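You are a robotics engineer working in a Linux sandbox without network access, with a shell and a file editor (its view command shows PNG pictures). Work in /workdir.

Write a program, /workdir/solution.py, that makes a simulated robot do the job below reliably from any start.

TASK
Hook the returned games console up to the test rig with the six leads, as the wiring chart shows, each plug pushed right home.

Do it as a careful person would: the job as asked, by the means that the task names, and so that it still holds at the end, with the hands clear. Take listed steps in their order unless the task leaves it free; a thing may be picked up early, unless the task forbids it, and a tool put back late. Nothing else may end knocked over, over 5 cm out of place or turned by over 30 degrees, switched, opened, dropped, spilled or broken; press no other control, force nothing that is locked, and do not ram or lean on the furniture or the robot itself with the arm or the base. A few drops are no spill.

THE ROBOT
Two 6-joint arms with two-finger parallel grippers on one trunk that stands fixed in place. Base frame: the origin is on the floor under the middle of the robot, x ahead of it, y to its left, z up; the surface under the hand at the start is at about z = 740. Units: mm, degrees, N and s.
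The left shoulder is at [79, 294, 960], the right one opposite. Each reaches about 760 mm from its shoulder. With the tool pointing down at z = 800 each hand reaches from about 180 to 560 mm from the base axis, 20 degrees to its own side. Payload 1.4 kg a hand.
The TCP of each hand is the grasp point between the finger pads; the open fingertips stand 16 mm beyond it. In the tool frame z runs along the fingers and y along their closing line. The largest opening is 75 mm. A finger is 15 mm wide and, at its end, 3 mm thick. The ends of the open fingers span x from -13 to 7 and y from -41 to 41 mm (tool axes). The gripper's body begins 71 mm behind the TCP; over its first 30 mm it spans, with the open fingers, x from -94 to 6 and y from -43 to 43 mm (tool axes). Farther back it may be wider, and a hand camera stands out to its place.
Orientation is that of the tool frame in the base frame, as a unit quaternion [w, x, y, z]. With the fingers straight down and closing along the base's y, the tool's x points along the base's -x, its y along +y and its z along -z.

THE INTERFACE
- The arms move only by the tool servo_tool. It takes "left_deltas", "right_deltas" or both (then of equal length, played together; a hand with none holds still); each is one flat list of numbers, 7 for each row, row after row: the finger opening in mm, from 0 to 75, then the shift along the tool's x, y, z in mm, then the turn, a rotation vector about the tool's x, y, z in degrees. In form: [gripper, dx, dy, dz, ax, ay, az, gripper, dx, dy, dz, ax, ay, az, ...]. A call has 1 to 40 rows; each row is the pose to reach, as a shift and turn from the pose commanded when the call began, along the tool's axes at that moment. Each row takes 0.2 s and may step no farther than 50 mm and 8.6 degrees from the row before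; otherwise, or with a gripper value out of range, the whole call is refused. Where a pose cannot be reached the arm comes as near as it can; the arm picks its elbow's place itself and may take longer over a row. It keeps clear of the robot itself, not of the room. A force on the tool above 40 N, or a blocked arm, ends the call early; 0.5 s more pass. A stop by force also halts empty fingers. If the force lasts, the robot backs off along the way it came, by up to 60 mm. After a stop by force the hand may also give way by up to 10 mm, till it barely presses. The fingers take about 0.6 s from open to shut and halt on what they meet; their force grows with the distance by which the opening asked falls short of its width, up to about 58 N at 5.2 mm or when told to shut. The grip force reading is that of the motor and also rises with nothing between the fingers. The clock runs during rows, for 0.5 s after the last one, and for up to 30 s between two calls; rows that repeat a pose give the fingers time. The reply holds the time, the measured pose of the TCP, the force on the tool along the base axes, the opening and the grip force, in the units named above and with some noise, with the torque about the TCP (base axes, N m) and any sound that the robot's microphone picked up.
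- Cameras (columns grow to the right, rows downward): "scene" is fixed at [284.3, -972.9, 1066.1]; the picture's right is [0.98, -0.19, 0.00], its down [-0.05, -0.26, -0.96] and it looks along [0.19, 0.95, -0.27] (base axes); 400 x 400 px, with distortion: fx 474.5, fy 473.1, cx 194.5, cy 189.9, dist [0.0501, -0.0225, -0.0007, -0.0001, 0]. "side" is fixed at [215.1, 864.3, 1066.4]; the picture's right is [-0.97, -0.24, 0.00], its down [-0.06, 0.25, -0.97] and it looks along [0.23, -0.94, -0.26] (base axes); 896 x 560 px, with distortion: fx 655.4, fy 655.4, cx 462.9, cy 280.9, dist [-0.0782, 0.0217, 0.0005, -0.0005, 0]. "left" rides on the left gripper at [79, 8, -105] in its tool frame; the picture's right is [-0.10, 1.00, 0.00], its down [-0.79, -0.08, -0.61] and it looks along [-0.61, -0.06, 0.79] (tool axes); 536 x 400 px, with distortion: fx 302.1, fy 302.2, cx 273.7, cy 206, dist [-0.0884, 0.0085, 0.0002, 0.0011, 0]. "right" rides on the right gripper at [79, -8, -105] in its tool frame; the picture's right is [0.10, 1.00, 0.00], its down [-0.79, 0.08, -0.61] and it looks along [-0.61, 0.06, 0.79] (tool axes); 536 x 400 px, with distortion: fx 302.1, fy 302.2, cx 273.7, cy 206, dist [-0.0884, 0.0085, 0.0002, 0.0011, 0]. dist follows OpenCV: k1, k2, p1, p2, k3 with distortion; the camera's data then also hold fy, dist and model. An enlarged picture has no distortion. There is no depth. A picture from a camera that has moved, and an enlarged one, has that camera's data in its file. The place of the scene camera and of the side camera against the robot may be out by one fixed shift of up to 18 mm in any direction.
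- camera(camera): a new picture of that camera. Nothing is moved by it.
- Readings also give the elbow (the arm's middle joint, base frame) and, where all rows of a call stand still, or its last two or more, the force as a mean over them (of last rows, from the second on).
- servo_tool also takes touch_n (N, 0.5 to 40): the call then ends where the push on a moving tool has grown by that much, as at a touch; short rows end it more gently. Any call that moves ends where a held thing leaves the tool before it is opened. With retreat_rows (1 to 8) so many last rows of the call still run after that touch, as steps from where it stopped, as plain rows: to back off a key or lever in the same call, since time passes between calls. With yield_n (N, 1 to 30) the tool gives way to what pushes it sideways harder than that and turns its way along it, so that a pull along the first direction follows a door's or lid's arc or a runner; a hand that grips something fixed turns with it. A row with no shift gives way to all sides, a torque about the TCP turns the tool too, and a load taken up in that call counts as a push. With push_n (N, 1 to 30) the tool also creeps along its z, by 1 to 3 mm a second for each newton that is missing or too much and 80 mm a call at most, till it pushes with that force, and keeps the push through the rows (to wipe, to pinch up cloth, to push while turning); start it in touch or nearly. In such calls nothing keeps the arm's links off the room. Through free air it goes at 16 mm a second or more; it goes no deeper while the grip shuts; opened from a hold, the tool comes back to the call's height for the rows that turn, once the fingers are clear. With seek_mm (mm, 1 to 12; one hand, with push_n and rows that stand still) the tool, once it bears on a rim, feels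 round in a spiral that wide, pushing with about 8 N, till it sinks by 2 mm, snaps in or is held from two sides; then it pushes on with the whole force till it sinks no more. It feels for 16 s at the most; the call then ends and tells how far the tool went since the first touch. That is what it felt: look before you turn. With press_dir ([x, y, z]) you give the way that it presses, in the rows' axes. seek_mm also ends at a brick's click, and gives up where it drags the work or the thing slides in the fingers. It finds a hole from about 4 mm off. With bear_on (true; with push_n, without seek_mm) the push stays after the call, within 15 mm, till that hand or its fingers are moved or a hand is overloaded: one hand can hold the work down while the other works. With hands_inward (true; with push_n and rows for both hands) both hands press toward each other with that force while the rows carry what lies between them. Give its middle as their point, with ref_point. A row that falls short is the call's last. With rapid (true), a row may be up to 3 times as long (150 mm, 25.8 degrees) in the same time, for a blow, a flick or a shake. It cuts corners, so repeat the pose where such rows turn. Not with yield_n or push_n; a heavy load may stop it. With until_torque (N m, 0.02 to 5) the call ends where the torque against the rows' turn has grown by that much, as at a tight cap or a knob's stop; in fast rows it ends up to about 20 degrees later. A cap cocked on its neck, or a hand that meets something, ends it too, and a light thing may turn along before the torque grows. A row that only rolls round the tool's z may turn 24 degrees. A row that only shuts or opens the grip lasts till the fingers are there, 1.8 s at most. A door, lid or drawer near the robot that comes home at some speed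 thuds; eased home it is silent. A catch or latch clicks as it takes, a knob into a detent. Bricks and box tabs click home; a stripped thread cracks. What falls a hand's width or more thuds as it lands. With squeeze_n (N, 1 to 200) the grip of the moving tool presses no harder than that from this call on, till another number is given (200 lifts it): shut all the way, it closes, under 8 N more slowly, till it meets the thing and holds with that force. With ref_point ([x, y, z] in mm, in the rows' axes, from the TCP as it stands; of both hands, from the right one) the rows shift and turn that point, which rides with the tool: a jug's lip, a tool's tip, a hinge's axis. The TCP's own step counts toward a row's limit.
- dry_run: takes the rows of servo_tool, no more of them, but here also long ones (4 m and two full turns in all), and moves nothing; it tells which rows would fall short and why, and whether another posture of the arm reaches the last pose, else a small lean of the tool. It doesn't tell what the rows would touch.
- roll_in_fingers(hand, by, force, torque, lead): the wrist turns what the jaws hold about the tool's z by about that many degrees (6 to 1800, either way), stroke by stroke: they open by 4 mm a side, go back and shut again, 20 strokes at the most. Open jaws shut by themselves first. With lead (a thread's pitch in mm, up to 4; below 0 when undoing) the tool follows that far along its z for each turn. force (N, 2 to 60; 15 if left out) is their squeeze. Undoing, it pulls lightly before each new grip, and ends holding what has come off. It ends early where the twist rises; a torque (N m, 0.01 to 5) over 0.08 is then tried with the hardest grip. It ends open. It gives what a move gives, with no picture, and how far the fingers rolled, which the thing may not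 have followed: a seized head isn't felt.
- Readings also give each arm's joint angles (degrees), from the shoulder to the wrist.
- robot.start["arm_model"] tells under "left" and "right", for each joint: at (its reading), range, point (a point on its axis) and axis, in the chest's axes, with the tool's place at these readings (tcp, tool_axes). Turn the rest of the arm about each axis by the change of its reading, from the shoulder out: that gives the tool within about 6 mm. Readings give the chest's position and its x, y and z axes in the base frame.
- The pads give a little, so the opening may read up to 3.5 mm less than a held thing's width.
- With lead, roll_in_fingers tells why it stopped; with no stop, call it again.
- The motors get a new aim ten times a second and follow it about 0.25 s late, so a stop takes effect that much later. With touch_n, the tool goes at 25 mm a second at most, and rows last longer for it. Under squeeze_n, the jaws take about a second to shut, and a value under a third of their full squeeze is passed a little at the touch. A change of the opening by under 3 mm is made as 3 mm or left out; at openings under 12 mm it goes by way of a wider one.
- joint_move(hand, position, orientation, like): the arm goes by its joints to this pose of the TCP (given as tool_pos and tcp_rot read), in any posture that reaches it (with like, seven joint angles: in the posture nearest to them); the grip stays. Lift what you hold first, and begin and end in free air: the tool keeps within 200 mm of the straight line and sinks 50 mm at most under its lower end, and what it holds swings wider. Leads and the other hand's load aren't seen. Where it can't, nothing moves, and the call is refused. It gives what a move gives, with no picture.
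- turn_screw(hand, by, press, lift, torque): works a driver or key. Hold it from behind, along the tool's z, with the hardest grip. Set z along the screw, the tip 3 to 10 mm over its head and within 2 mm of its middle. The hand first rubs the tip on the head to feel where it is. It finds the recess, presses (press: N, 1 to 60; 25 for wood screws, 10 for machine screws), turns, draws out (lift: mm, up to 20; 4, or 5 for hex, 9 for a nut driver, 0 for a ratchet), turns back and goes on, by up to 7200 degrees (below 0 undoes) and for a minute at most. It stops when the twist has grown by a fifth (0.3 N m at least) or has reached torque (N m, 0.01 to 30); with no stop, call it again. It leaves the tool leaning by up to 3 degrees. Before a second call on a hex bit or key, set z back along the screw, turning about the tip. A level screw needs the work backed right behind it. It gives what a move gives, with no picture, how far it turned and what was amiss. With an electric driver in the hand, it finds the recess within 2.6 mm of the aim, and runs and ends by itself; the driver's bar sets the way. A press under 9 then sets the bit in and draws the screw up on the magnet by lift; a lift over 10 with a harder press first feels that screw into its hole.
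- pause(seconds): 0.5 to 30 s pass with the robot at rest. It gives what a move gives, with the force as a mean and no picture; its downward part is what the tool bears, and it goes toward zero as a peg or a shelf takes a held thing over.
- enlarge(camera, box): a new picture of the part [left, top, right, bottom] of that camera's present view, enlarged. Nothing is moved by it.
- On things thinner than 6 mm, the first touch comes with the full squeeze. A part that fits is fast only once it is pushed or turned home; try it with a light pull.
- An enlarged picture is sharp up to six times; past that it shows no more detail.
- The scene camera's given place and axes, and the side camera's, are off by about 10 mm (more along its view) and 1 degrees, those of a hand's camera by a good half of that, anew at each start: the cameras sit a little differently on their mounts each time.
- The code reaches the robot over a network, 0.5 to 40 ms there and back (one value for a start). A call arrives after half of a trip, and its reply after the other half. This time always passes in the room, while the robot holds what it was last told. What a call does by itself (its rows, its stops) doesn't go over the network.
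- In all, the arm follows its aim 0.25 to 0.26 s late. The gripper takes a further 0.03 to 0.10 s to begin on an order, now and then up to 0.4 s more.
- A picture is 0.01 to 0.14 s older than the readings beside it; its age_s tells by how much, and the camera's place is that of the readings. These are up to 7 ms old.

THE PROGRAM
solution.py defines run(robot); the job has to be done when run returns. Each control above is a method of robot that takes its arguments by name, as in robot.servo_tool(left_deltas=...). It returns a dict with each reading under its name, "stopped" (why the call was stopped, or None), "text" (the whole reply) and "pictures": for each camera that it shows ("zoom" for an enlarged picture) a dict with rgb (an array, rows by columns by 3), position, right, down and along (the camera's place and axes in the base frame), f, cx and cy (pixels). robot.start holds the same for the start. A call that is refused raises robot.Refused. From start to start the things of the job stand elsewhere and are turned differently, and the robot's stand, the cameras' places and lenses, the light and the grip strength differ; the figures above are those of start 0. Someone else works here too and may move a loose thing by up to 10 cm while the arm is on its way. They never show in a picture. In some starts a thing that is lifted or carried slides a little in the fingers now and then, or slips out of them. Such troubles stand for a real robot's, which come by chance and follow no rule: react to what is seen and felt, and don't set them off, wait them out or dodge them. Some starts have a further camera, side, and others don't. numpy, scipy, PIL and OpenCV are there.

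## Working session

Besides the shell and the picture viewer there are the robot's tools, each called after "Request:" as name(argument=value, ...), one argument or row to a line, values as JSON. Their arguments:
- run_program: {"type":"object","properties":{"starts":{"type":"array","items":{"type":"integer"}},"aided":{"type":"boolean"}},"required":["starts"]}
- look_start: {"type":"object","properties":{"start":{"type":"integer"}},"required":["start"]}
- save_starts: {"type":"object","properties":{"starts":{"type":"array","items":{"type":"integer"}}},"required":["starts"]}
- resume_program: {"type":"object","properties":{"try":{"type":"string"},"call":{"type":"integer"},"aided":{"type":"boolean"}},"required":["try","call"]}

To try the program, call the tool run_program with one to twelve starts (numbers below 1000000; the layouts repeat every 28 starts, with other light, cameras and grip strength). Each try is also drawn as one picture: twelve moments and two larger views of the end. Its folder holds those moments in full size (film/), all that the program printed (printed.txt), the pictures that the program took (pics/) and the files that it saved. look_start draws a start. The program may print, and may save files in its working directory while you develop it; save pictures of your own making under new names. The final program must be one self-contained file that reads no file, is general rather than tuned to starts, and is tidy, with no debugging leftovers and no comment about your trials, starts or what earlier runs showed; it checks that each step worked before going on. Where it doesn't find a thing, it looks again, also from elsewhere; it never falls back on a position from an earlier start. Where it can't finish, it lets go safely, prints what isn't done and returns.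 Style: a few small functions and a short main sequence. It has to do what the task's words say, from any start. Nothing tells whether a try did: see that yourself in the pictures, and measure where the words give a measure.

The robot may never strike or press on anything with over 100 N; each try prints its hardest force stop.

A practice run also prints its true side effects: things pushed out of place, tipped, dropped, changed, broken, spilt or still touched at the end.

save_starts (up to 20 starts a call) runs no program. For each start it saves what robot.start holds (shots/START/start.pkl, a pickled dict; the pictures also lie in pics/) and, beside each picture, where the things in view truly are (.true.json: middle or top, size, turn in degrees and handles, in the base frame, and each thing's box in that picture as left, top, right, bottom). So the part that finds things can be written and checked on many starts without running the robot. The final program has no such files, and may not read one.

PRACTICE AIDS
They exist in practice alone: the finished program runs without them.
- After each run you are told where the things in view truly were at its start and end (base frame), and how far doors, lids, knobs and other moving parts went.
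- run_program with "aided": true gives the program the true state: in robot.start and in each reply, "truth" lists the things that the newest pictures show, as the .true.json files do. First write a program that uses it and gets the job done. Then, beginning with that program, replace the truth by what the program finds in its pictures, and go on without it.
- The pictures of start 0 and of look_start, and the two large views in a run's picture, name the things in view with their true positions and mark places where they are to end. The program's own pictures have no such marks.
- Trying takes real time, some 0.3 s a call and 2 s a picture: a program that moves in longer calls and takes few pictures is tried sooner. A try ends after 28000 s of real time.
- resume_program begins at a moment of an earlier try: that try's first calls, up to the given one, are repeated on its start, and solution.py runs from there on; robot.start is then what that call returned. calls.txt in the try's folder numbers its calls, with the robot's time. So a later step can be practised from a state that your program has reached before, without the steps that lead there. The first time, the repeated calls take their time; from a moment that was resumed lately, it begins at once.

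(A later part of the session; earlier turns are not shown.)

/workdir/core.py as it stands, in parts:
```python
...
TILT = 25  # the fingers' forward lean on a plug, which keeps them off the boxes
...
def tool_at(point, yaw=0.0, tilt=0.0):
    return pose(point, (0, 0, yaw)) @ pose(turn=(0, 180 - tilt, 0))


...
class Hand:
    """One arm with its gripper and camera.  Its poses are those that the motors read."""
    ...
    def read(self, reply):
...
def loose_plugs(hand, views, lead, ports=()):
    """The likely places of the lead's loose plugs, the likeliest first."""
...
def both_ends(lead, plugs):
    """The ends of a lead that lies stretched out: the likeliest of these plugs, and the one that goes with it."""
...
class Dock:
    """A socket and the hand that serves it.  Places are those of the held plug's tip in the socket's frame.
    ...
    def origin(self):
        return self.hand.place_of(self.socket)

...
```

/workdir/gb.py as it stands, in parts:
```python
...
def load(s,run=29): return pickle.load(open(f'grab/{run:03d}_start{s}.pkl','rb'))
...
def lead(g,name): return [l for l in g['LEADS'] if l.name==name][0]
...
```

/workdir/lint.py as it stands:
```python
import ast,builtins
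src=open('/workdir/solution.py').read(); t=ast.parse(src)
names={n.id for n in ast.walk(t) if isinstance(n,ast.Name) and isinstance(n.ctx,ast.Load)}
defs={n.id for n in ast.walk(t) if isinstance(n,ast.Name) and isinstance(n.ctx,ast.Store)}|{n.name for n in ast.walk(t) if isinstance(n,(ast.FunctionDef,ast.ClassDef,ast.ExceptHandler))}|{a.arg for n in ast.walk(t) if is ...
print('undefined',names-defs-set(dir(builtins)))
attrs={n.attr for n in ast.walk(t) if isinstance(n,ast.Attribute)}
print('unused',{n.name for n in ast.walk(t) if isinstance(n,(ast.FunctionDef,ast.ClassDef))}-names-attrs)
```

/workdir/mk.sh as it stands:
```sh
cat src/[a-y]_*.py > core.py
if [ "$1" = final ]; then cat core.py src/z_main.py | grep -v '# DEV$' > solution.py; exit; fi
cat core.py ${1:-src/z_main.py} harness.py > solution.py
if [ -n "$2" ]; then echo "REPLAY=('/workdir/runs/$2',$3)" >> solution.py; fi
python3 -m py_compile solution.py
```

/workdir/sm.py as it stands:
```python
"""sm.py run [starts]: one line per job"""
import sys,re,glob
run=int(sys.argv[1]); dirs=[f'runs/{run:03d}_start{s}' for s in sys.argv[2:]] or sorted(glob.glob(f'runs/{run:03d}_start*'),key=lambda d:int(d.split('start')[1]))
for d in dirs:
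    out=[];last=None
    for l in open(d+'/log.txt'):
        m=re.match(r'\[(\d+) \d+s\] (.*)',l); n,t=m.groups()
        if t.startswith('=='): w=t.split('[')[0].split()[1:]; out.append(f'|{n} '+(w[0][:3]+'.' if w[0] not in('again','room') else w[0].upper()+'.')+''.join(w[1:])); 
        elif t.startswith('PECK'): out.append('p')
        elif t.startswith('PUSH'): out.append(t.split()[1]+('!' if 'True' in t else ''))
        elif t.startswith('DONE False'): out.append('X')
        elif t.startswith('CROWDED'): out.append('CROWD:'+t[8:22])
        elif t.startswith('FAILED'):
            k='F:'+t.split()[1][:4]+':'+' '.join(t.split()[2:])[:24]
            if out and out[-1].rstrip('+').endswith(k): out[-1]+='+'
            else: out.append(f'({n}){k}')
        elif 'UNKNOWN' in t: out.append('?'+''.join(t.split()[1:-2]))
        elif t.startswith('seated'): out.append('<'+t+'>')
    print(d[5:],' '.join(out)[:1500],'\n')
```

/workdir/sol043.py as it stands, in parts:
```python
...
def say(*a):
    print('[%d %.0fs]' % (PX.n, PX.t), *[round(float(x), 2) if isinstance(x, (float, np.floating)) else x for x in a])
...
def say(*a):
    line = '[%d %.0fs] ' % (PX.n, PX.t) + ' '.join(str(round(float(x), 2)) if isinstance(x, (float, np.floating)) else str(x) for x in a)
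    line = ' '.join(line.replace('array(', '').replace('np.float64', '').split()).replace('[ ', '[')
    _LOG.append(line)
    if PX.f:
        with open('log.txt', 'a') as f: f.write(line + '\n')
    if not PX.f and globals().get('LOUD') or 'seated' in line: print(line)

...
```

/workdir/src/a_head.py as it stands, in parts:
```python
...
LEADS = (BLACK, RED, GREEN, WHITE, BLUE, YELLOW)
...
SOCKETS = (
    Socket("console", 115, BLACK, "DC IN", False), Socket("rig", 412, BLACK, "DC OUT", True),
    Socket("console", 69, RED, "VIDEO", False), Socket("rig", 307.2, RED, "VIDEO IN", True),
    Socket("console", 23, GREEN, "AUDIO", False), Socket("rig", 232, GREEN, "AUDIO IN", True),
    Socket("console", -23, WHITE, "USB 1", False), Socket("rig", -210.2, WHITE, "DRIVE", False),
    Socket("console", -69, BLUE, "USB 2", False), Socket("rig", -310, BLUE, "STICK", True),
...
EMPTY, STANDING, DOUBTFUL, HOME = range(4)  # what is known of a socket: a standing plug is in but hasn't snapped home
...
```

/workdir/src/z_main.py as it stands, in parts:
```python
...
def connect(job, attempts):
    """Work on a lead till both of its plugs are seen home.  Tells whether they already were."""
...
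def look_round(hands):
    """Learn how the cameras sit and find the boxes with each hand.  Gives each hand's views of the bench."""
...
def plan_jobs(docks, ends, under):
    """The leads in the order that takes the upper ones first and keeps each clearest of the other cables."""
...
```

View /workdir/tmp/a.png

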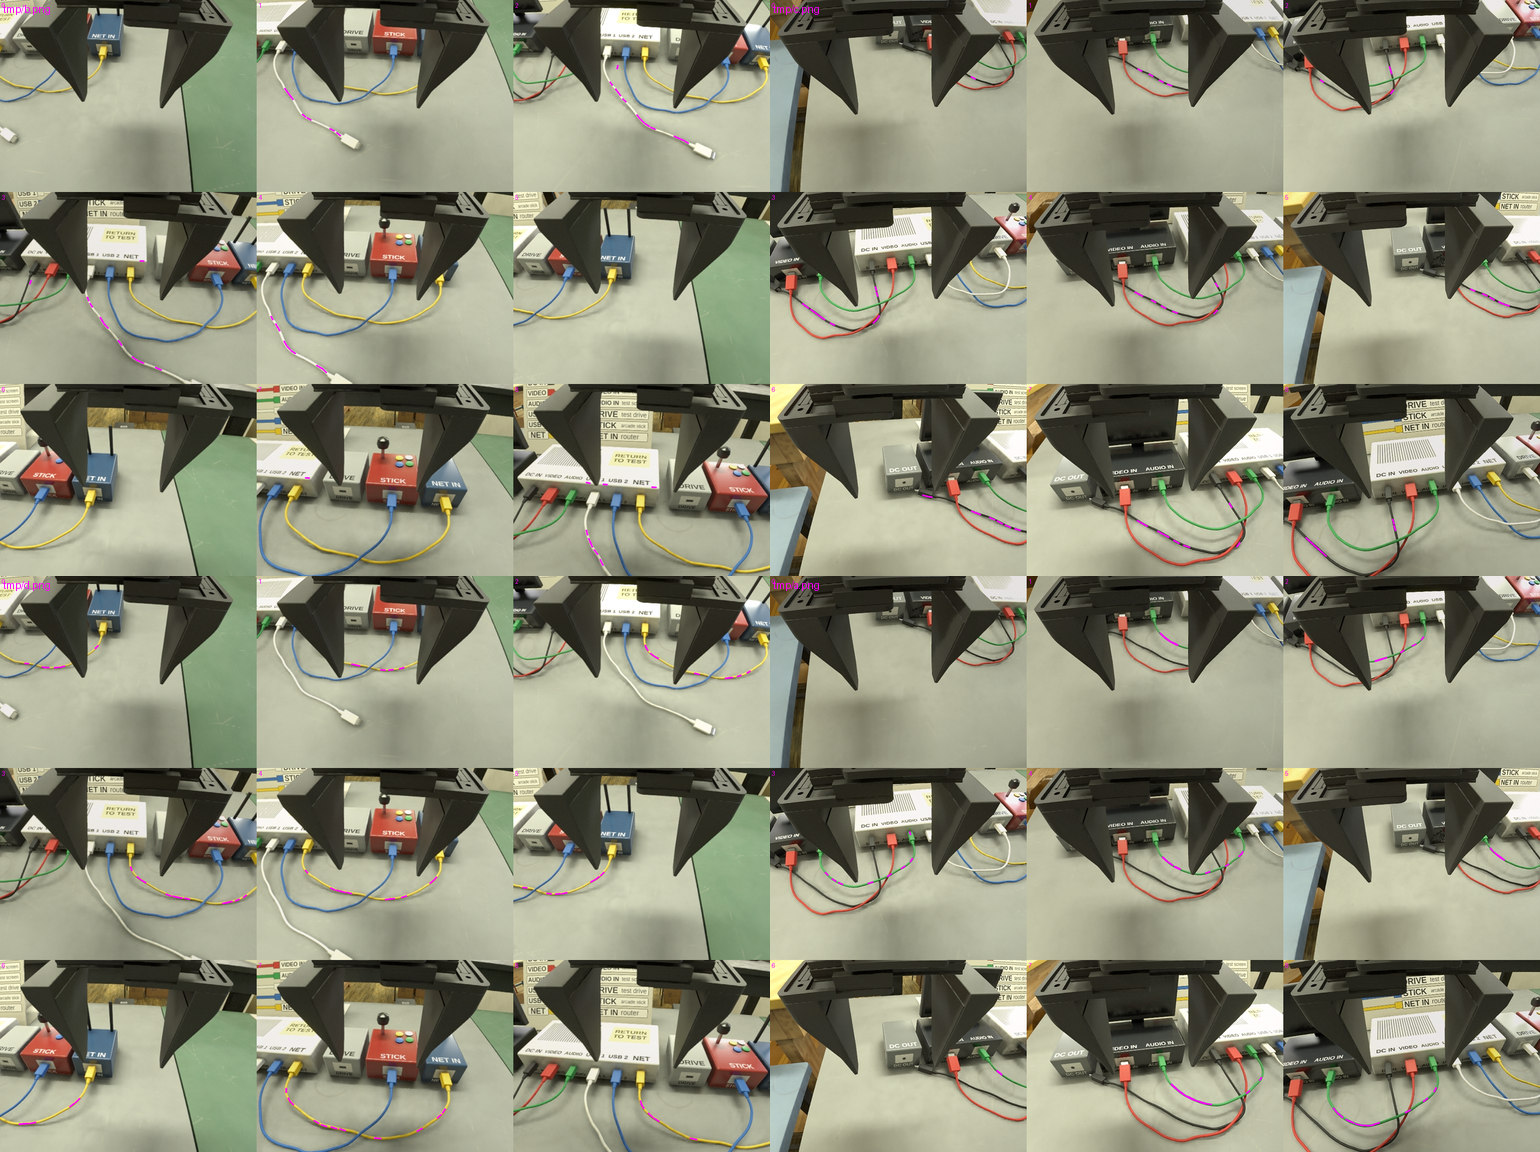

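```bash
cd /workdir; grep -n "seated\|order\|HEARD.*pop" runs/043_start151/log.txt | head; sed -n '58,66p;1040,1050p' runs/043_start151/calls.txt | cut -c1-110
cat src/z_main.py > tmp/m151.py; cat >> tmp/m151.py <<'EOF'


def run(robot):
    states = dict.fromkeys(SOCKETS, EMPTY)
    hands = {side: Hand(robot, side, states) for side in ("left", "right")}
    docks = [Dock(hands[socket.lead.hand], socket) for socket in SOCKETS]
    views = look_round(hands)
    ends = {lead: both_ends(lead, loose_plugs(hands[lead.hand], views[lead.hand], lead)) for lead in LEADS}
    jobs = plan_jobs(docks, ends, [])
    for hand in hands.values():
        hand.aim_known = False; hand.read(robot.pause(seconds=0.5)); hand.aim = hand.tool
    for dock in docks:
        dock.state = HOME; dock.rest = tool_at((400, dock.origin[1], 757), 0, TILT)
    docks[1].state = EMPTY
    for k in (3, 4, 6, 9, 10): docks[k].state = DOUBTFUL
    for first in range(2, 14, 6):
        untouched = [connect(job, range(first, first + 6)) for job in jobs]
        say('seated', sum(dock.state == HOME for dock in docks))
        if all(untouched): break
EOF
```

```text
14:[62 57s] order ['red', 'black', 'green', 'yellow', 'blue', 'white'] [('red', 'black', 170)]
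168:[244 306s] HEARD servo_tool pop
824:[1025 1349s] seated 11
1046:[1286 1684s] seated 11
1258:[1544 1989s] seated 11
1467:[1799 2286s] seated 11
58 53.0 s servo_tool
59 53.0 s camera
60 54.4 s servo_tool
61 54.4 s camera
62 57.0 s servo_tool
63 67.9 s servo_tool
64 67.9 s camera
65 68.8 s enlarge
66 70.8 s servo_tool
1040 1366.6 s camera
1041 1368.0 s servo_tool
1042 1368.0 s camera
1043 1369.4 s servo_tool
1044 1369.4 s camera
1045 1370.7 s servo_tool
1046 1370.7 s camera
1047 1372.0 s servo_tool
1048 1372.1 s camera
1049 1373.4 s servo_tool
1050 1373.4 s camera
```

```bash
cd /workdir; sh mk.sh tmp/m151.py 043_start151 62; tail -1 solution.py
```

```text
REPLAY=('/workdir/runs/043_start151',62)
```

Request:
resume_program(
  try="043_start151",
  call=1025,
  aided=true,
)

```text
start 151: the program ran to its end; ended at 1887 s after 390 calls; force stops 0; side effects: none; picture: runs/044_start151/film.png
truly, at the start (base frame, mm): black lead middle [504.0, 122.0, 742.0]; black plug middle [509.0, 330.0, 746.0], turned -1.0 degrees; black plug middle [500.0, -87.0, 746.0], turned 179.0 degrees; red lead middle [486.0, 299.0, 742.0]; red plug middle [484.0, 507.0, 746.0], turned 1.0 degrees; red plug middle [488.0, 92.0, 746.0], turned -179.0 degrees; green lead middle [387.0, 219.0, 743.0]; green plug middle [382.0, 387.0, 746.0], turned 2.0 degrees; green plug middle [392.0, 51.0, 746.0], turned -178.0 degrees; white lead middle [335.0, -178.0, 742.0]; white plug middle [331.0, -15.0, 745.0], turned 1.0 degrees; white plug middle [338.0, -342.0, 745.0], turned -179.0 degrees; blue lead middle [397.0, -227.0, 742.0]; blue plug middle [456.0, -27.0, 745.0], turned -13.0 degrees; blue plug middle [341.0, -427.0, 745.0], turned 164.0 degrees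; yellow lead middle [429.0, -271.0, 744.0]
truly, at the end (base frame, mm): black lead middle [462.0, 259.0, 769.0]; black plug middle [517.0, 416.0, 774.0], turned -86.0 degrees; black plug middle [520.0, 123.0, 774.0], turned -91.0 degrees; red lead middle [430.0, 179.0, 756.0]; red plug middle [517.0, 312.0, 774.0], turned -90.0 degrees; red plug middle [519.0, 75.0, 774.0], turned -89.0 degrees; green lead middle [448.0, 134.0, 767.0]; green plug middle [523.0, 237.0, 774.0], turned -90.0 degrees; green plug middle [524.0, 30.0, 774.0], turned -90.0 degrees; white lead middle [443.0, -112.0, 764.0]; white plug middle [520.0, -16.0, 774.0], turned -89.0 degrees; white plug middle [518.0, -205.0, 774.0], turned -90.0 degrees; blue lead middle [426.0, -181.0, 756.0]; blue plug middle [520.0, -62.0, 774.0], turned -89.0 degrees; blue plug middle [518.0, -305.0, 774.0], turned -90.0 degrees; yellow lead middle [444.0, -257.0, 756.0]
[410 1834s] seated 12
[452 1887s] seated 12
```

```bash
cd /workdir; python3 sm.py 44; grep -E "pull|DRAW|draw|HEARD|DONE|INSPECT|STOP" runs/044_start151/log.txt | cut -c1-170 | head -70
```

```text
044_start151 (92)F:find:no plug is seen there+ (98)F:find:what lies there isn't th (101)F:find:no plug is seen there |101 DRA.black (109)F:conn:no loose plug is within  |140 bla.DCOUT p 15! |183 AGAIN.AUDIO212.76 |230 red.VIDEOIN CROWD:covered |273 red.VIDEOIN p 15! |343 AGAIN.NET211.96 |368 AGAIN.STICK27.74 |391 AGAIN.USB124.47 <seated 12> <seated 12> 

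[68 1370s] INSPECT DC IN 3 [0.8 -0.5 -0.8 -0.9 0.4 0.4] 0.95 hole None
[71 1373s] INSPECT DC OUT 0 empty 0.98
[101 1408s] == DRAW black [456. 307.1]
[108 1424s] draw [465. 278.8] [-140. -163.9 0. ] 1.2
[114 1432s] INSPECT DC IN 3 [1.2 -0.6 -1. -1.7 0.5 0.3] 0.93 hole None
[117 1435s] INSPECT DC OUT 0 empty 0.98
[168 1500s] HEARD servo_tool snap
[171 1504s] DONE True 3 [8.3 1.1 -0.4]
[176 1508s] INSPECT DC IN 3 [0.8 -0.5 -0.9 -1. 0.4 -0.9] 0.92 hole None
[179 1512s] INSPECT DC OUT 3 [0.9 -0.1 -1.1 -0.8 0.4 0. ] 0.83 hole None
[183 1517s] INSPECT AUDIO 2 [-1.2 0.3 0.8 2.2 -0.1 0.2] 0.96 hole None
[188 1527s] before pull [14.7 -0.1 0.8] -0.8 [[524., 30., 774., 0., 90.])]
[190 1528s] after pull [14.5 0.1 1.7] -0.8 [[524., 30., 773., 0., 92.])]
[192 1531s] DONE True 3 [17.5 3.4 0.2]
[197 1535s] INSPECT AUDIO 3 [-2.6 0.3 0.2 2.3 0.2 0.2] 0.88 hole None
[200 1538s] INSPECT AUDIO IN 3 [-0.5 0.2 0.1 1. 0.2 0.1] 0.95 hole None
[204 1544s] INSPECT VIDEO 3 [-2.8 0.1 1.9 -0.3 0. -1.1] 0.98 hole None
[207 1547s] INSPECT VIDEO IN 2 empty 0.98
[247 1590s] INSPECT VIDEO 3 [-2.2 0.3 1.5 1.1 -0.2 -0.8] 0.97 hole None
[250 1592s] INSPECT VIDEO IN 0 empty 0.98
[327 1723s] HEARD servo_tool snap
[330 1726s] DONE True 3 [7.8 0.3 -0.9]
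[335 1730s] INSPECT VIDEO 3 [-2.2 -0.1 1.3 0.7 -0.3 1.4] 1.0 hole None
[338 1733s] INSPECT VIDEO IN 3 [-0.9 0.4 0.2 1.6 0.7 0.5] 0.97 hole None
[343 1740s] INSPECT NET 2 [-2. -0.4 1.2 -2. -0.2 1.4] 0.97 hole None
[349 1753s] before pull [16. 0.4 0.4] -1.1 []
[351 1754s] after pull [16.8 0.4 1.2] -0.7 []
[353 1757s] DONE True 3 [19.2 -2.4 0.7]
[358 1761s] INSPECT NET 3 [-0.8 0.1 0.8 -2.3 0.1 -0.5] 1.0 hole None
[361 1765s] INSPECT NET IN 3 [-1.1 -0.1 0.7 -1.9 0.2 -0.7] 0.94 hole None
[365 1771s] INSPECT USB 2 3 [-3.5 -0.3 1.3 -1.5 -0.5 0.3] 0.98 hole None
[368 1774s] INSPECT STICK 2 [-1.3 0.2 0.7 -1.5 0.4 -0.9] 0.9 hole None
[375 1789s] before pull [9.1 -0.2 -0.8] -0.9 [[518., -305., 774., 1., 90.])]
[377 1789s] after pull [8.8 0.2 -0.1] -0.9 [[518., -305., 773., 0., 93.])]
[379 1793s] DONE True 3 [9.7 -0.4 -1. ]
[384 1797s] INSPECT USB 2 3 [-2.9 1.3 1.7 -1.6 -0.6 0.4] 0.97 hole None
[387 1800s] INSPECT STICK 3 [-1.6 0.3 1. -0.3 0.8 -0.2] 0.89 hole None
[391 1806s] INSPECT USB 1 2 [-4.5 -0.3 0.9 -1.9 0.1 1.8] 0.87 hole None
[397 1819s] before pull [8.7 0.2 -0.2] -0.9 [[520., -16., 774., 1., 90.])]
[399 1820s] after pull [8.4 0.2 -0.1] -0.9 [[520., -16., 773., 0., 93.])]
[401 1823s] DONE True 3 [11. -2.8 -0.3]
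[406 1828s] INSPECT USB 1 3 [-5.8 0.1 0.3 -0.3 0.3 0.7] 0.84 hole None
[409 1831s] INSPECT DRIVE 3 [-3. -0.1 -0.2 -1.5 1.2 -0.4] 0.9 hole None
[413 1836s] INSPECT DC IN 3 [0.7 -0.2 -0.8 0.8 0.5 -1.4] 0.87 hole None
[416 1840s] INSPECT DC OUT 3 [-0.4 0.1 -0.8 -3.2 0.3 3.5] 0.72 hole None
[420 1846s] INSPECT AUDIO 3 [-1.1 0.5 0.6 1.7 -0. -0.3] 1.0 hole None
[423 1849s] INSPECT AUDIO IN 3 [-0.7 0.2 0.3 0.9 0.2 0.9] 0.93 hole None
[427 1854s] INSPECT VIDEO 3 [-2.3 -0.1 1.4 0.6 -0.4 1.5] 0.98 hole None
[430 1857s] INSPECT VIDEO IN 3 [-0.9 0.4 0.3 1.2 0.7 0.5] 0.96 hole None
[434 1863s] INSPECT NET 3 [-1.2 -0. 1. -2.1 0. -0.1] 0.98 hole None
[437 1867s] INSPECT NET IN 3 [-1.1 -0.1 0.7 -1.8 0.1 -0.7] 0.94 hole None
[441 1872s] INSPECT USB 2 3 [-2.5 1.2 1.5 -1.6 -0.5 0.3] 0.98 hole None
[444 1875s] INSPECT STICK 3 [-1.2 0.2 0.7 -1.8 0.4 -0.9] 0.94 hole None
[448 1881s] INSPECT USB 1 3 [-4.7 -0.2 1. -1.1 -0. 0.4] 0.8 hole None
[451 1884s] INSPECT DRIVE 3 [-3.4 -0.1 0.2 -1.8 0.7 -0.4] 0.85 hole None
```

```bash
cd /workdir; cat > t110.py <<'EOF'
import re,glob,pickle,numpy as np
out=[]
for d in sorted(glob.glob('runs/043_start1[45][489]'))[:3]:
    ns=[int(l[1:].split()[0]) for l in open(d+'/log.txt') if ' TOUCH ' in l]
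    pos={}
    for name in sorted(glob.glob(d+'/rec_*.pkl')):
        with open(name,'rb') as f:
            while True:
                try: e=pickle.load(f)
                except EOFError: break
                if e[1]=='servo_tool' and not isinstance(e[3],str):
                    side='left' if 'left_deltas' in e[2] else 'right'; pos[e[0]]=e[3][side+'_tool_pos'][0]
    for n in ns:
        a=max(k for k in pos if k<=n); b=min(k for k in pos if k>n); out.append(round(pos[b]-pos[a],1))
print(out)
EOF
python3 t110.py
```

```text
[-13.5, -14.4, -12.1, -14.1, -14.0, -15.0, -13.4, -11.9, -13.6, -10.9, -12.8, -14.0, -12.2, -13.2, -13.5, -14.4, -12.9, -13.0, -11.4, -12.0, -13.8, -13.1, -12.2, -14.3, -12.0, -12.3, -12.9, -12.9, -15.5, -13.4, -12.3, -12.9, -14.1, -13.8, -14.5, -13.0, -13.9]
```

```bash
cd /workdir; sh mk.sh; python3 lint.py; tail -2 solution.py; cp solution.py sol045.py
```

```text
undefined set()
unused {'__getattr__', '__exit__', 'live', '__enter__', '__init__'}
        if t and issubclass(t, self.kind):
            say('FAILED', tb.tb_frame.f_code.co_name, v); return True
```

Request:
run_program(
  starts=[179,207,194,222,181,185,186,188,177,195,168,169],
)

```text
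start 179: the program ran to its end; ended at 1381 s after 1013 calls; force stops 0; side effects: none; picture: runs/045_start179/film.png
truly, at the start (base frame, mm): black lead middle [504.0, 122.0, 742.0]; black plug middle [509.0, 331.0, 746.0], turned -1.0 degrees; black plug middle [500.0, -87.0, 746.0], turned 179.0 degrees; red lead middle [486.0, 299.0, 742.0]; red plug middle [484.0, 507.0, 746.0], turned 1.0 degrees; red plug middle [488.0, 92.0, 746.0], turned -179.0 degrees; green lead middle [387.0, 219.0, 743.0]; green plug middle [381.0, 387.0, 746.0], turned 2.0 degrees; green plug middle [392.0, 51.0, 746.0], turned -178.0 degrees; white lead middle [335.0, -178.0, 742.0]; white plug middle [331.0, -15.0, 745.0], turned 1.0 degrees; white plug middle [338.0, -341.0, 745.0], turned -179.0 degrees; blue lead middle [397.0, -226.0, 742.0]; blue plug middle [456.0, -27.0, 745.0], turned -13.0 degrees; blue plug middle [341.0, -427.0, 745.0], turned 164.0 degrees; yellow lead middle [429.0, -271.0, 744.0]
truly, at the end (base frame, mm): black lead middle [440.0, 271.0, 761.0]; black plug middle [518.0, 417.0, 774.0], turned -89.0 degrees; black plug middle [520.0, 123.0, 774.0], turned -91.0 degrees; red lead middle [424.0, 191.0, 754.0]; red plug middle [517.0, 312.0, 774.0], turned -90.0 degrees; red plug middle [519.0, 76.0, 773.0], turned -91.0 degrees; green lead middle [449.0, 134.0, 764.0]; green plug middle [523.0, 237.0, 774.0], turned -90.0 degrees; green plug middle [524.0, 30.0, 774.0], turned -90.0 degrees; white lead middle [444.0, -113.0, 765.0]; white plug middle [520.0, -16.0, 774.0], turned -89.0 degrees; white plug middle [518.0, -205.0, 774.0], turned -90.0 degrees; blue lead middle [426.0, -181.0, 756.0]; blue plug middle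 [520.0, -62.0, 774.0], turned -89.0 degrees; blue plug middle [519.0, -305.0, 774.0], turned -90.0 degrees; yellow lead middle [443.0, -258.0, 756.0]
[971 1327s] seated 12
[1013 1381s] seated 12

start 207: the program ran to its end; ended at 1708 s after 1210 calls; force stops 7, the hardest at 44 N; side effects: none; picture: runs/045_start207/film.png
truly, at the start (base frame, mm): black lead middle [504.0, 122.0, 742.0]; black plug middle [509.0, 331.0, 746.0], turned -1.0 degrees; black plug middle [500.0, -87.0, 746.0], turned 179.0 degrees; red lead middle [486.0, 299.0, 742.0]; red plug middle [484.0, 507.0, 746.0], turned 1.0 degrees; red plug middle [488.0, 92.0, 746.0], turned -179.0 degrees; green lead middle [387.0, 219.0, 743.0]; green plug middle [381.0, 387.0, 746.0], turned 2.0 degrees; green plug middle [392.0, 51.0, 746.0], turned -178.0 degrees; white lead middle [335.0, -178.0, 742.0]; white plug middle [331.0, -15.0, 745.0], turned 1.0 degrees; white plug middle [338.0, -341.0, 745.0], turned -179.0 degrees; blue lead middle [397.0, -226.0, 742.0]; blue plug middle [456.0, -27.0, 745.0], turned -13.0 degrees; blue plug middle [341.0, -427.0, 745.0], turned 164.0 degrees; yellow lead middle [429.0, -271.0, 744.0]
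truly, at the end (base frame, mm): black lead middle [440.0, 270.0, 758.0]; black plug middle [518.0, 417.0, 774.0], turned -90.0 degrees; black plug middle [520.0, 124.0, 774.0], turned -91.0 degrees; red lead middle [424.0, 191.0, 755.0]; red plug middle [517.0, 312.0, 774.0], turned -90.0 degrees; red plug middle [519.0, 78.0, 773.0], turned -91.0 degrees; green lead middle [448.0, 134.0, 763.0]; green plug middle [523.0, 237.0, 774.0], turned -90.0 degrees; green plug middle [524.0, 32.0, 774.0], turned -90.0 degrees; white lead middle [444.0, -111.0, 765.0]; white plug middle [520.0, -14.0, 774.0], turned -89.0 degrees; white plug middle [518.0, -205.0, 774.0], turned -90.0 degrees; blue lead middle [426.0, -180.0, 756.0]; blue plug middle [520.0, -60.0, 774.0], turned -89.0 degrees; blue plug middle [518.0, -305.0, 774.0], turned -90.0 degrees; yellow lead middle [444.0, -257.0, 756.0]
[1168 1652s] seated 12
[1210 1708s] seated 12

start 194: the program ran to its end; ended at 1311 s after 1066 calls; force stops 0; side effects: none; picture: runs/045_start194/film.png
truly, at the start (base frame, mm): black lead middle [306.0, 84.0, 742.0]; black plug middle [327.0, 291.0, 746.0], turned -6.0 degrees; black plug middle [286.0, -124.0, 746.0], turned 174.0 degrees; red lead middle [480.0, 152.0, 742.0]; red plug middle [480.0, 360.0, 746.0], turned 0.0 degrees; red plug middle [480.0, -55.0, 746.0], turned -180.0 degrees; green lead middle [439.0, 173.0, 743.0]; green plug middle [445.0, 341.0, 746.0], turned -2.0 degrees; green plug middle [432.0, 5.0, 746.0], turned 178.0 degrees; white lead middle [388.0, -311.0, 742.0]; white plug middle [340.0, -154.0, 745.0], turned 13.0 degrees; white plug middle [434.0, -468.0, 745.0], turned -168.0 degrees; blue lead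 middle [472.0, -363.0, 742.0]; blue plug middle [474.0, -154.0, 745.0], turned 0.0 degrees; blue plug middle [471.0, -571.0, 745.0], turned 180.0 degrees; yellow lead middle [366.0, -346.0, 744.0]
truly, at the end (base frame, mm): black lead middle [437.0, 176.0, 761.0]; black plug middle [519.0, 317.0, 774.0], turned -89.0 degrees; black plug middle [520.0, 32.0, 774.0], turned -91.0 degrees; red lead middle [421.0, 95.0, 754.0]; red plug middle [517.0, 212.0, 774.0], turned -90.0 degrees; red plug middle [519.0, -15.0, 773.0], turned -90.0 degrees; green lead middle [452.0, 37.0, 757.0]; green plug middle [523.0, 137.0, 774.0], turned -90.0 degrees; green plug middle [524.0, -61.0, 774.0], turned -90.0 degrees; white lead middle [459.0, -213.0, 763.0]; white plug middle [520.0, -107.0, 774.0], turned -89.0 degrees; white plug middle [518.0, -305.0, 774.0], turned -90.0 degrees; blue lead middle [429.0, -280.0, 753.0]; blue plug middle [520.0, -153.0, 773.0], turned -90.0 degrees; blue plug middle [518.0, -405.0, 774.0], turned -91.0 degrees; yellow lead middle [449.0, -349.0, 762.0]
[1024 1259s] seated 12
[1066 1311s] seated 12

start 222: the program ran to its end; ended at 1429 s after 1119 calls; force stops 0; side effects: none; picture: runs/045_start222/film.png
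truly, at the start (base frame, mm): black lead middle [306.0, 84.0, 742.0]; black plug middle [327.0, 291.0, 746.0], turned -6.0 degrees; black plug middle [286.0, -124.0, 746.0], turned 174.0 degrees; red lead middle [480.0, 152.0, 742.0]; red plug middle [480.0, 360.0, 746.0], turned 0.0 degrees; red plug middle [480.0, -55.0, 746.0], turned -180.0 degrees; green lead middle [439.0, 173.0, 743.0]; green plug middle [445.0, 341.0, 746.0], turned -2.0 degrees; green plug middle [432.0, 5.0, 746.0], turned 178.0 degrees; white lead middle [388.0, -311.0, 742.0]; white plug middle [340.0, -154.0, 745.0], turned 13.0 degrees; white plug middle [434.0, -468.0, 745.0], turned -168.0 degrees; blue lead middle [472.0, -363.0, 742.0]; blue plug middle [474.0, -154.0, 745.0], turned 0.0 degrees; blue plug middle [471.0, -571.0, 745.0], turned 180.0 degrees; yellow lead middle [366.0, -346.0, 744.0]
truly, at the end (base frame, mm): black lead middle [437.0, 175.0, 761.0]; black plug middle [518.0, 317.0, 774.0], turned -89.0 degrees; black plug middle [519.0, 30.0, 774.0], turned -91.0 degrees; red lead middle [422.0, 95.0, 755.0]; red plug middle [517.0, 212.0, 774.0], turned -90.0 degrees; red plug middle [518.0, -16.0, 773.0], turned -90.0 degrees; green lead middle [451.0, 32.0, 762.0]; green plug middle [523.0, 137.0, 774.0], turned -90.0 degrees; green plug middle [523.0, -63.0, 774.0], turned -90.0 degrees; white lead middle [478.0, -201.0, 776.0]; white plug middle [519.0, -109.0, 774.0], turned -88.0 degrees; white plug middle [518.0, -304.0, 774.0], turned -92.0 degrees; blue lead middle [426.0, -282.0, 755.0]; blue plug middle [520.0, -155.0, 774.0], turned -88.0 degrees; blue plug middle [519.0, -405.0, 774.0], turned -90.0 degrees; yellow lead middle [463.0, -343.0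, 769.0]
[1077 1374s] seated 12
[1119 1429s] seated 12

start 181: the program ran to its end; ended at 1343 s after 1005 calls; force stops 0; side effects: none; picture: runs/045_start181/film.png
truly, at the start (base frame, mm): black lead middle [341.0, 207.0, 742.0]; black plug middle [399.0, 407.0, 746.0], turned -16.0 degrees; black plug middle [281.0, 7.0, 746.0], turned 162.0 degrees; red lead middle [480.0, 252.0, 742.0]; red plug middle [480.0, 460.0, 746.0], turned 0.0 degrees; red plug middle [480.0, 45.0, 746.0], turned -180.0 degrees; green lead middle [445.0, 252.0, 743.0]; green plug middle [445.0, 420.0, 746.0], turned 0.0 degrees; green plug middle [445.0, 84.0, 746.0], turned -180.0 degrees; white lead middle [323.0, -162.0, 744.0]; white plug middle [312.0, 1.0, 746.0], turned 5.0 degrees; white plug middle [321.0, -326.0, 745.0], turned 177.0 degrees; blue lead middle [466.0, -239.0, 742.0]; blue plug middle [444.0, -32.0, 745.0], turned 6.0 degrees; blue plug middle [487.0, -447.0, 745.0], turned -174.0 degrees; yellow lead middle [292.0, -128.0, 742.0]
truly, at the end (base frame, mm): black lead middle [442.0, 268.0, 763.0]; black plug middle [518.0, 417.0, 774.0], turned -89.0 degrees; black plug middle [520.0, 117.0, 774.0], turned -91.0 degrees; red lead middle [424.0, 192.0, 754.0]; red plug middle [517.0, 312.0, 774.0], turned -90.0 degrees; red plug middle [519.0, 71.0, 773.0], turned -90.0 degrees; green lead middle [451.0, 131.0, 763.0]; green plug middle [523.0, 237.0, 774.0], turned -90.0 degrees; green plug middle [524.0, 25.0, 774.0], turned -90.0 degrees; white lead middle [443.0, -114.0, 762.0]; white plug middle [520.0, -21.0, 774.0], turned -90.0 degrees; white plug middle [518.0, -205.0, 774.0], turned -90.0 degrees; blue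 lead middle [425.0, -183.0, 754.0]; blue plug middle [520.0, -67.0, 773.0], turned -89.0 degrees; blue plug middle [519.0, -305.0, 774.0], turned -90.0 degrees; yellow lead middle [440.0, -260.0, 762.0]
[963 1289s] seated 12
[1005 1343s] seated 12

start 185: the program ran to its end; ended at 1503 s after 1153 calls; force stops 0; side effects: none; picture: runs/045_start185/film.png
truly, at the start (base frame, mm): black lead middle [380.0, 52.0, 742.0]; black plug middle [409.0, 259.0, 746.0], turned -8.0 degrees; black plug middle [349.0, -154.0, 746.0], turned 171.0 degrees; red lead middle [496.0, 138.0, 742.0]; red plug middle [490.0, 346.0, 746.0], turned 2.0 degrees; red plug middle [502.0, -69.0, 746.0], turned -178.0 degrees; green lead middle [367.0, 96.0, 743.0]; green plug middle [370.0, 264.0, 746.0], turned 0.0 degrees; green plug middle [360.0, -72.0, 749.0], turned 178.0 degrees; white lead middle [444.0, -370.0, 742.0]; white plug middle [446.0, -206.0, 745.0], turned -1.0 degrees; white plug middle [443.0, -533.0, 745.0], turned 179.0 degrees; blue lead middle [495.0, -382.0, 742.0]; blue plug middle [505.0, -174.0, 745.0], turned -3.0 degrees; blue plug middle [484.0, -590.0, 745.0], turned 177.0 degrees; yellow lead middle [420.0, -315.0, 742.0]
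truly, at the end (base frame, mm): black lead middle [440.0, 120.0, 760.0]; black plug middle [519.0, 267.0, 774.0], turned -90.0 degrees; black plug middle [520.0, -28.0, 774.0], turned -92.0 degrees; red lead middle [424.0, 42.0, 754.0]; red plug middle [517.0, 162.0, 774.0], turned -90.0 degrees; red plug middle [519.0, -74.0, 773.0], turned -91.0 degrees; green lead middle [449.0, -17.0, 767.0]; green plug middle [523.0, 87.0, 774.0], turned -90.0 degrees; green plug middle [524.0, -120.0, 774.0], turned -91.0 degrees; white lead middle [443.0, -261.0, 760.0]; white plug middle [520.0, -167.0, 774.0], turned -88.0 degrees; white plug middle [518.0, -355.0, 774.0], turned -90.0 degrees; blue lead middle [429.0, -332.0, 752.0]; blue plug middle [520.0, -212.0, 773.0], turned -90.0 degrees; blue plug middle [518.0, -455.0, 773.0], turned -89.0 degrees; yellow lead middle [441.0, -408.0, 761.0]
[1111 1450s] seated 12
[1153 1504s] seated 12

start 186: the program ran to its end; ended at 1320 s after 987 calls; force stops 0; side effects: none; picture: runs/045_start186/film.png
truly, at the start (base frame, mm): black lead middle [345.0, 314.0, 743.0]; black plug middle [339.0, 522.0, 746.0], turned 1.0 degrees; black plug middle [381.0, 109.0, 747.0], turned -160.0 degrees; red lead middle [373.0, 237.0, 742.0]; red plug middle [376.0, 444.0, 746.0], turned -1.0 degrees; red plug middle [369.0, 30.0, 746.0], turned -179.0 degrees; green lead middle [453.0, 348.0, 743.0]; green plug middle [460.0, 516.0, 746.0], turned -2.0 degrees; green plug middle [446.0, 180.0, 746.0], turned 178.0 degrees; white lead middle [325.0, -76.0, 742.0]; white plug middle [317.0, 87.0, 745.0], turned 3.0 degrees; white plug middle [334.0, -239.0, 745.0], turned -177.0 degrees; blue lead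 middle [477.0, -182.0, 742.0]; blue plug middle [470.0, 27.0, 745.0], turned 2.0 degrees; blue plug middle [483.0, -390.0, 745.0], turned -178.0 degrees; yellow lead middle [430.0, -160.0, 742.0]
truly, at the end (base frame, mm): black lead middle [443.0, 312.0, 758.0]; black plug middle [518.0, 467.0, 773.0], turned -90.0 degrees; black plug middle [520.0, 166.0, 774.0], turned -92.0 degrees; red lead middle [437.0, 238.0, 755.0]; red plug middle [517.0, 362.0, 774.0], turned -90.0 degrees; red plug middle [519.0, 119.0, 774.0], turned -89.0 degrees; green lead middle [452.0, 181.0, 759.0]; green plug middle [523.0, 287.0, 774.0], turned -90.0 degrees; green plug middle [524.0, 73.0, 774.0], turned -90.0 degrees; white lead middle [442.0, -66.0, 764.0]; white plug middle [520.0, 27.0, 774.0], turned -89.0 degrees; white plug middle [518.0, -155.0, 774.0], turned -90.0 degrees; blue lead middle [424.0, -134.0, 755.0]; blue plug middle [520.0, -19.0, 773.0], turned -89.0 degrees; blue plug middle [518.0, -255.0, 774.0], turned -90.0 degrees; yellow lead middle [439.0, -213.0, 761.0]
[943 1263s] seated 12
[987 1320s] seated 12

start 188: the program ran to its end; ended at 1223 s after 976 calls; force stops 1, the hardest at 40 N; side effects: none; picture: runs/045_start188/film.png
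truly, at the start (base frame, mm): black lead middle [378.0, 137.0, 742.0]; black plug middle [376.0, 346.0, 746.0], turned 0.0 degrees; black plug middle [379.0, -72.0, 746.0], turned -180.0 degrees; red lead middle [500.0, 99.0, 742.0]; red plug middle [500.0, 307.0, 746.0], turned 0.0 degrees; red plug middle [499.0, -108.0, 746.0], turned 180.0 degrees; green lead middle [445.0, 74.0, 743.0]; green plug middle [460.0, 241.0, 746.0], turned -5.0 degrees; green plug middle [431.0, -93.0, 746.0], turned 175.0 degrees; white lead middle [316.0, -313.0, 742.0]; white plug middle [354.0, -154.0, 745.0], turned -13.0 degrees; white plug middle [278.0, -472.0, 745.0], turned 167.0 degrees; blue lead middle [458.0, -391.0, 742.0]; blue plug middle [448.0, -183.0, 745.0], turned 3.0 degrees; blue plug middle [469.0, -599.0, 745.0], turned -177.0 degrees; yellow lead middle [412.0, -385.0, 742.0]
truly, at the end (base frame, mm): black lead middle [439.0, 122.0, 761.0]; black plug middle [519.0, 267.0, 774.0], turned -90.0 degrees; black plug middle [520.0, -25.0, 774.0], turned -91.0 degrees; red lead middle [424.0, 48.0, 753.0]; red plug middle [517.0, 162.0, 773.0], turned -90.0 degrees; red plug middle [519.0, -71.0, 773.0], turned -90.0 degrees; green lead middle [448.0, -15.0, 763.0]; green plug middle [523.0, 87.0, 774.0], turned -90.0 degrees; green plug middle [524.0, -117.0, 774.0], turned -91.0 degrees; white lead middle [444.0, -260.0, 765.0]; white plug middle [520.0, -164.0, 774.0], turned -89.0 degrees; white plug middle [519.0, -355.0, 774.0], turned -90.0 degrees; blue lead middle [426.0, -330.0, 755.0]; blue plug middle [520.0, -210.0, 774.0], turned -89.0 degrees; blue plug middle [519.0, -455.0, 774.0], turned -90.0 degrees; yellow lead middle [443.0, -407.0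, 761.0]
[934 1169s] seated 12
[976 1222s] seated 12

start 177: the program ran to its end; ended at 1325 s after 1032 calls; force stops 0; side effects: none; picture: runs/045_start177/film.png
truly, at the start (base frame, mm): black lead middle [349.0, 215.0, 742.0]; black plug middle [400.0, 417.0, 746.0], turned -16.0 degrees; black plug middle [305.0, 11.0, 746.0], turned 167.0 degrees; red lead middle [507.0, 195.0, 742.0]; red plug middle [506.0, 403.0, 746.0], turned 0.0 degrees; red plug middle [507.0, -12.0, 746.0], turned -180.0 degrees; green lead middle [366.0, 176.0, 744.0]; green plug middle [335.0, 341.0, 747.0], turned 18.0 degrees; green plug middle [373.0, 9.0, 746.0], turned -178.0 degrees; white lead middle [351.0, -226.0, 742.0]; white plug middle [354.0, -63.0, 745.0], turned -1.0 degrees; white plug middle [348.0, -390.0, 745.0], turned 179.0 degrees; blue lead middle [403.0, -286.0, 744.0]; blue plug middle [453.0, -86.0, 745.0], turned -20.0 degrees; blue plug middle [357.0, -488.0, 745.0], turned 165.0 degrees; yellow lead middle [404.0, -283.0, 743.0]
truly, at the end (base frame, mm): black lead middle [440.0, 219.0, 762.0]; black plug middle [519.0, 367.0, 774.0], turned -90.0 degrees; black plug middle [520.0, 72.0, 774.0], turned -91.0 degrees; red lead middle [424.0, 142.0, 754.0]; red plug middle [517.0, 262.0, 774.0], turned -90.0 degrees; red plug middle [519.0, 26.0, 773.0], turned -90.0 degrees; green lead middle [449.0, 85.0, 764.0]; green plug middle [523.0, 187.0, 774.0], turned -90.0 degrees; green plug middle [524.0, -20.0, 774.0], turned -90.0 degrees; white lead middle [444.0, -162.0, 761.0]; white plug middle [520.0, -67.0, 774.0], turned -89.0 degrees; white plug middle [518.0, -255.0, 774.0], turned -90.0 degrees; blue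 lead middle [424.0, -234.0, 755.0]; blue plug middle [519.0, -114.0, 773.0], turned -86.0 degrees; blue plug middle [518.0, -355.0, 774.0], turned -90.0 degrees; yellow lead middle [442.0, -307.0, 761.0]
[990 1273s] seated 12
[1032 1325s] seated 12

start 195: the program ran to its end; ended at 1193 s after 958 calls; force stops 0; side effects: none; picture: runs/045_start195/film.png
truly, at the start (base frame, mm): black lead middle [302.0, 130.0, 742.0]; black plug middle [311.0, 338.0, 746.0], turned -2.0 degrees; black plug middle [294.0, -79.0, 746.0], turned 179.0 degrees; red lead middle [494.0, 233.0, 742.0]; red plug middle [495.0, 441.0, 746.0], turned 0.0 degrees; red plug middle [493.0, 26.0, 746.0], turned 180.0 degrees; green lead middle [363.0, 131.0, 743.0]; green plug middle [379.0, 299.0, 746.0], turned -5.0 degrees; green plug middle [348.0, -36.0, 746.0], turned 175.0 degrees; white lead middle [445.0, -288.0, 742.0]; white plug middle [445.0, -125.0, 745.0], turned 0.0 degrees; white plug middle [445.0, -451.0, 745.0], turned 180.0 degrees; blue lead middle [494.0, -329.0, 742.0]; blue plug middle [490.0, -120.0, 745.0], turned 1.0 degrees; blue plug middle [498.0, -537.0, 745.0], turned -179.0 degrees; yellow lead middle [339.0, -189.0, 742.0]
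truly, at the end (base frame, mm): black lead middle [440.0, 221.0, 763.0]; black plug middle [519.0, 367.0, 774.0], turned -89.0 degrees; black plug middle [520.0, 72.0, 774.0], turned -90.0 degrees; red lead middle [423.0, 144.0, 754.0]; red plug middle [517.0, 262.0, 774.0], turned -90.0 degrees; red plug middle [519.0, 26.0, 774.0], turned -90.0 degrees; green lead middle [449.0, 84.0, 762.0]; green plug middle [523.0, 187.0, 774.0], turned -90.0 degrees; green plug middle [524.0, -20.0, 774.0], turned -90.0 degrees; white lead middle [444.0, -163.0, 761.0]; white plug middle [520.0, -67.0, 774.0], turned -88.0 degrees; white plug middle [518.0, -255.0, 774.0], turned -90.0 degrees; blue lead middle [426.0, -234.0, 754.0]; blue plug middle [520.0, -112.0, 774.0], turned -90.0 degrees; blue plug middle [518.0, -355.0, 774.0], turned -90.0 degrees; yellow lead middle [441.0, -309.0, 763.0]
[914 1139s] seated 12
[958 1194s] seated 12

start 168: the program ran to its end; ended at 1207 s after 963 calls; force stops 0; side effects: none; picture: runs/045_start168/film.png
truly, at the start (base frame, mm): black lead middle [297.0, 98.0, 742.0]; black plug middle [278.0, 306.0, 746.0], turned 5.0 degrees; black plug middle [315.0, -110.0, 746.0], turned -175.0 degrees; red lead middle [497.0, 212.0, 742.0]; red plug middle [499.0, 420.0, 746.0], turned -1.0 degrees; red plug middle [495.0, 5.0, 746.0], turned 179.0 degrees; green lead middle [389.0, 202.0, 743.0]; green plug middle [384.0, 370.0, 746.0], turned 2.0 degrees; green plug middle [393.0, 34.0, 746.0], turned -178.0 degrees; white lead middle [349.0, -189.0, 742.0]; white plug middle [354.0, -26.0, 745.0], turned 1.0 degrees; white plug middle [328.0, -351.0, 745.0], turned 169.0 degrees; blue lead middle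 [467.0, -307.0, 742.0]; blue plug middle [451.0, -99.0, 745.0], turned 4.0 degrees; blue plug middle [483.0, -515.0, 745.0], turned -176.0 degrees; yellow lead middle [384.0, -291.0, 742.0]
truly, at the end (base frame, mm): black lead middle [440.0, 222.0, 763.0]; black plug middle [519.0, 367.0, 774.0], turned -89.0 degrees; black plug middle [520.0, 73.0, 774.0], turned -91.0 degrees; red lead middle [424.0, 145.0, 754.0]; red plug middle [517.0, 262.0, 774.0], turned -90.0 degrees; red plug middle [519.0, 27.0, 774.0], turned -90.0 degrees; green lead middle [449.0, 85.0, 762.0]; green plug middle [523.0, 187.0, 774.0], turned -90.0 degrees; green plug middle [524.0, -19.0, 774.0], turned -90.0 degrees; white lead middle [444.0, -161.0, 765.0]; white plug middle [520.0, -65.0, 774.0], turned -90.0 degrees; white plug middle [519.0, -255.0, 774.0], turned -90.0 degrees; blue lead middle [426.0, -231.0, 755.0]; blue plug middle [520.0, -112.0, 773.0], turned -89.0 degrees; blue plug middle [519.0, -355.0, 774.0], turned -90.0 degrees; yellow lead middle [441.0, -308.0, 761.0]
[921 1156s] seated 12
[963 1207s] seated 12

start 169: the program ran to its end; ended at 1322 s after 1016 calls; force stops 0; side effects: none; picture: runs/045_start169/film.png
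truly, at the start (base frame, mm): black lead middle [390.0, 245.0, 742.0]; black plug middle [398.0, 453.0, 746.0], turned -3.0 degrees; black plug middle [380.0, 36.0, 746.0], turned -180.0 degrees; red lead middle [493.0, 202.0, 742.0]; red plug middle [500.0, 409.0, 746.0], turned -2.0 degrees; red plug middle [487.0, -6.0, 746.0], turned 178.0 degrees; green lead middle [392.0, 174.0, 744.0]; green plug middle [358.0, 338.0, 746.0], turned 10.0 degrees; green plug middle [429.0, 11.0, 746.0], turned -168.0 degrees; white lead middle [352.0, -210.0, 742.0]; white plug middle [345.0, -47.0, 745.0], turned 3.0 degrees; white plug middle [359.0, -374.0, 745.0], turned -177.0 degrees; blue lead middle [482.0, -342.0, 742.0]; blue plug middle [471.0, -134.0, 745.0], turned 3.0 degrees; blue plug middle [494.0, -550.0, 745.0], turned -177.0 degrees; yellow lead middle [395.0, -248.0, 742.0]
truly, at the end (base frame, mm): black lead middle [440.0, 220.0, 763.0]; black plug middle [519.0, 367.0, 774.0], turned -90.0 degrees; black plug middle [520.0, 72.0, 774.0], turned -91.0 degrees; red lead middle [424.0, 142.0, 754.0]; red plug middle [517.0, 262.0, 774.0], turned -90.0 degrees; red plug middle [519.0, 26.0, 773.0], turned -90.0 degrees; green lead middle [449.0, 84.0, 763.0]; green plug middle [523.0, 187.0, 774.0], turned -90.0 degrees; green plug middle [524.0, -20.0, 774.0], turned -91.0 degrees; white lead middle [443.0, -162.0, 761.0]; white plug middle [520.0, -66.0, 774.0], turned -89.0 degrees; white plug middle [518.0, -255.0, 774.0], turned -91.0 degrees; blue lead middle [425.0, -235.0, 754.0]; blue plug middle [520.0, -112.0, 774.0], turned -89.0 degrees; blue plug middle [518.0, -355.0, 774.0], turned -90.0 degrees; yellow lead middle [442.0, -307.0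, 763.0]
[974 1269s] seated 12
[1016 1322s] seated 12
```

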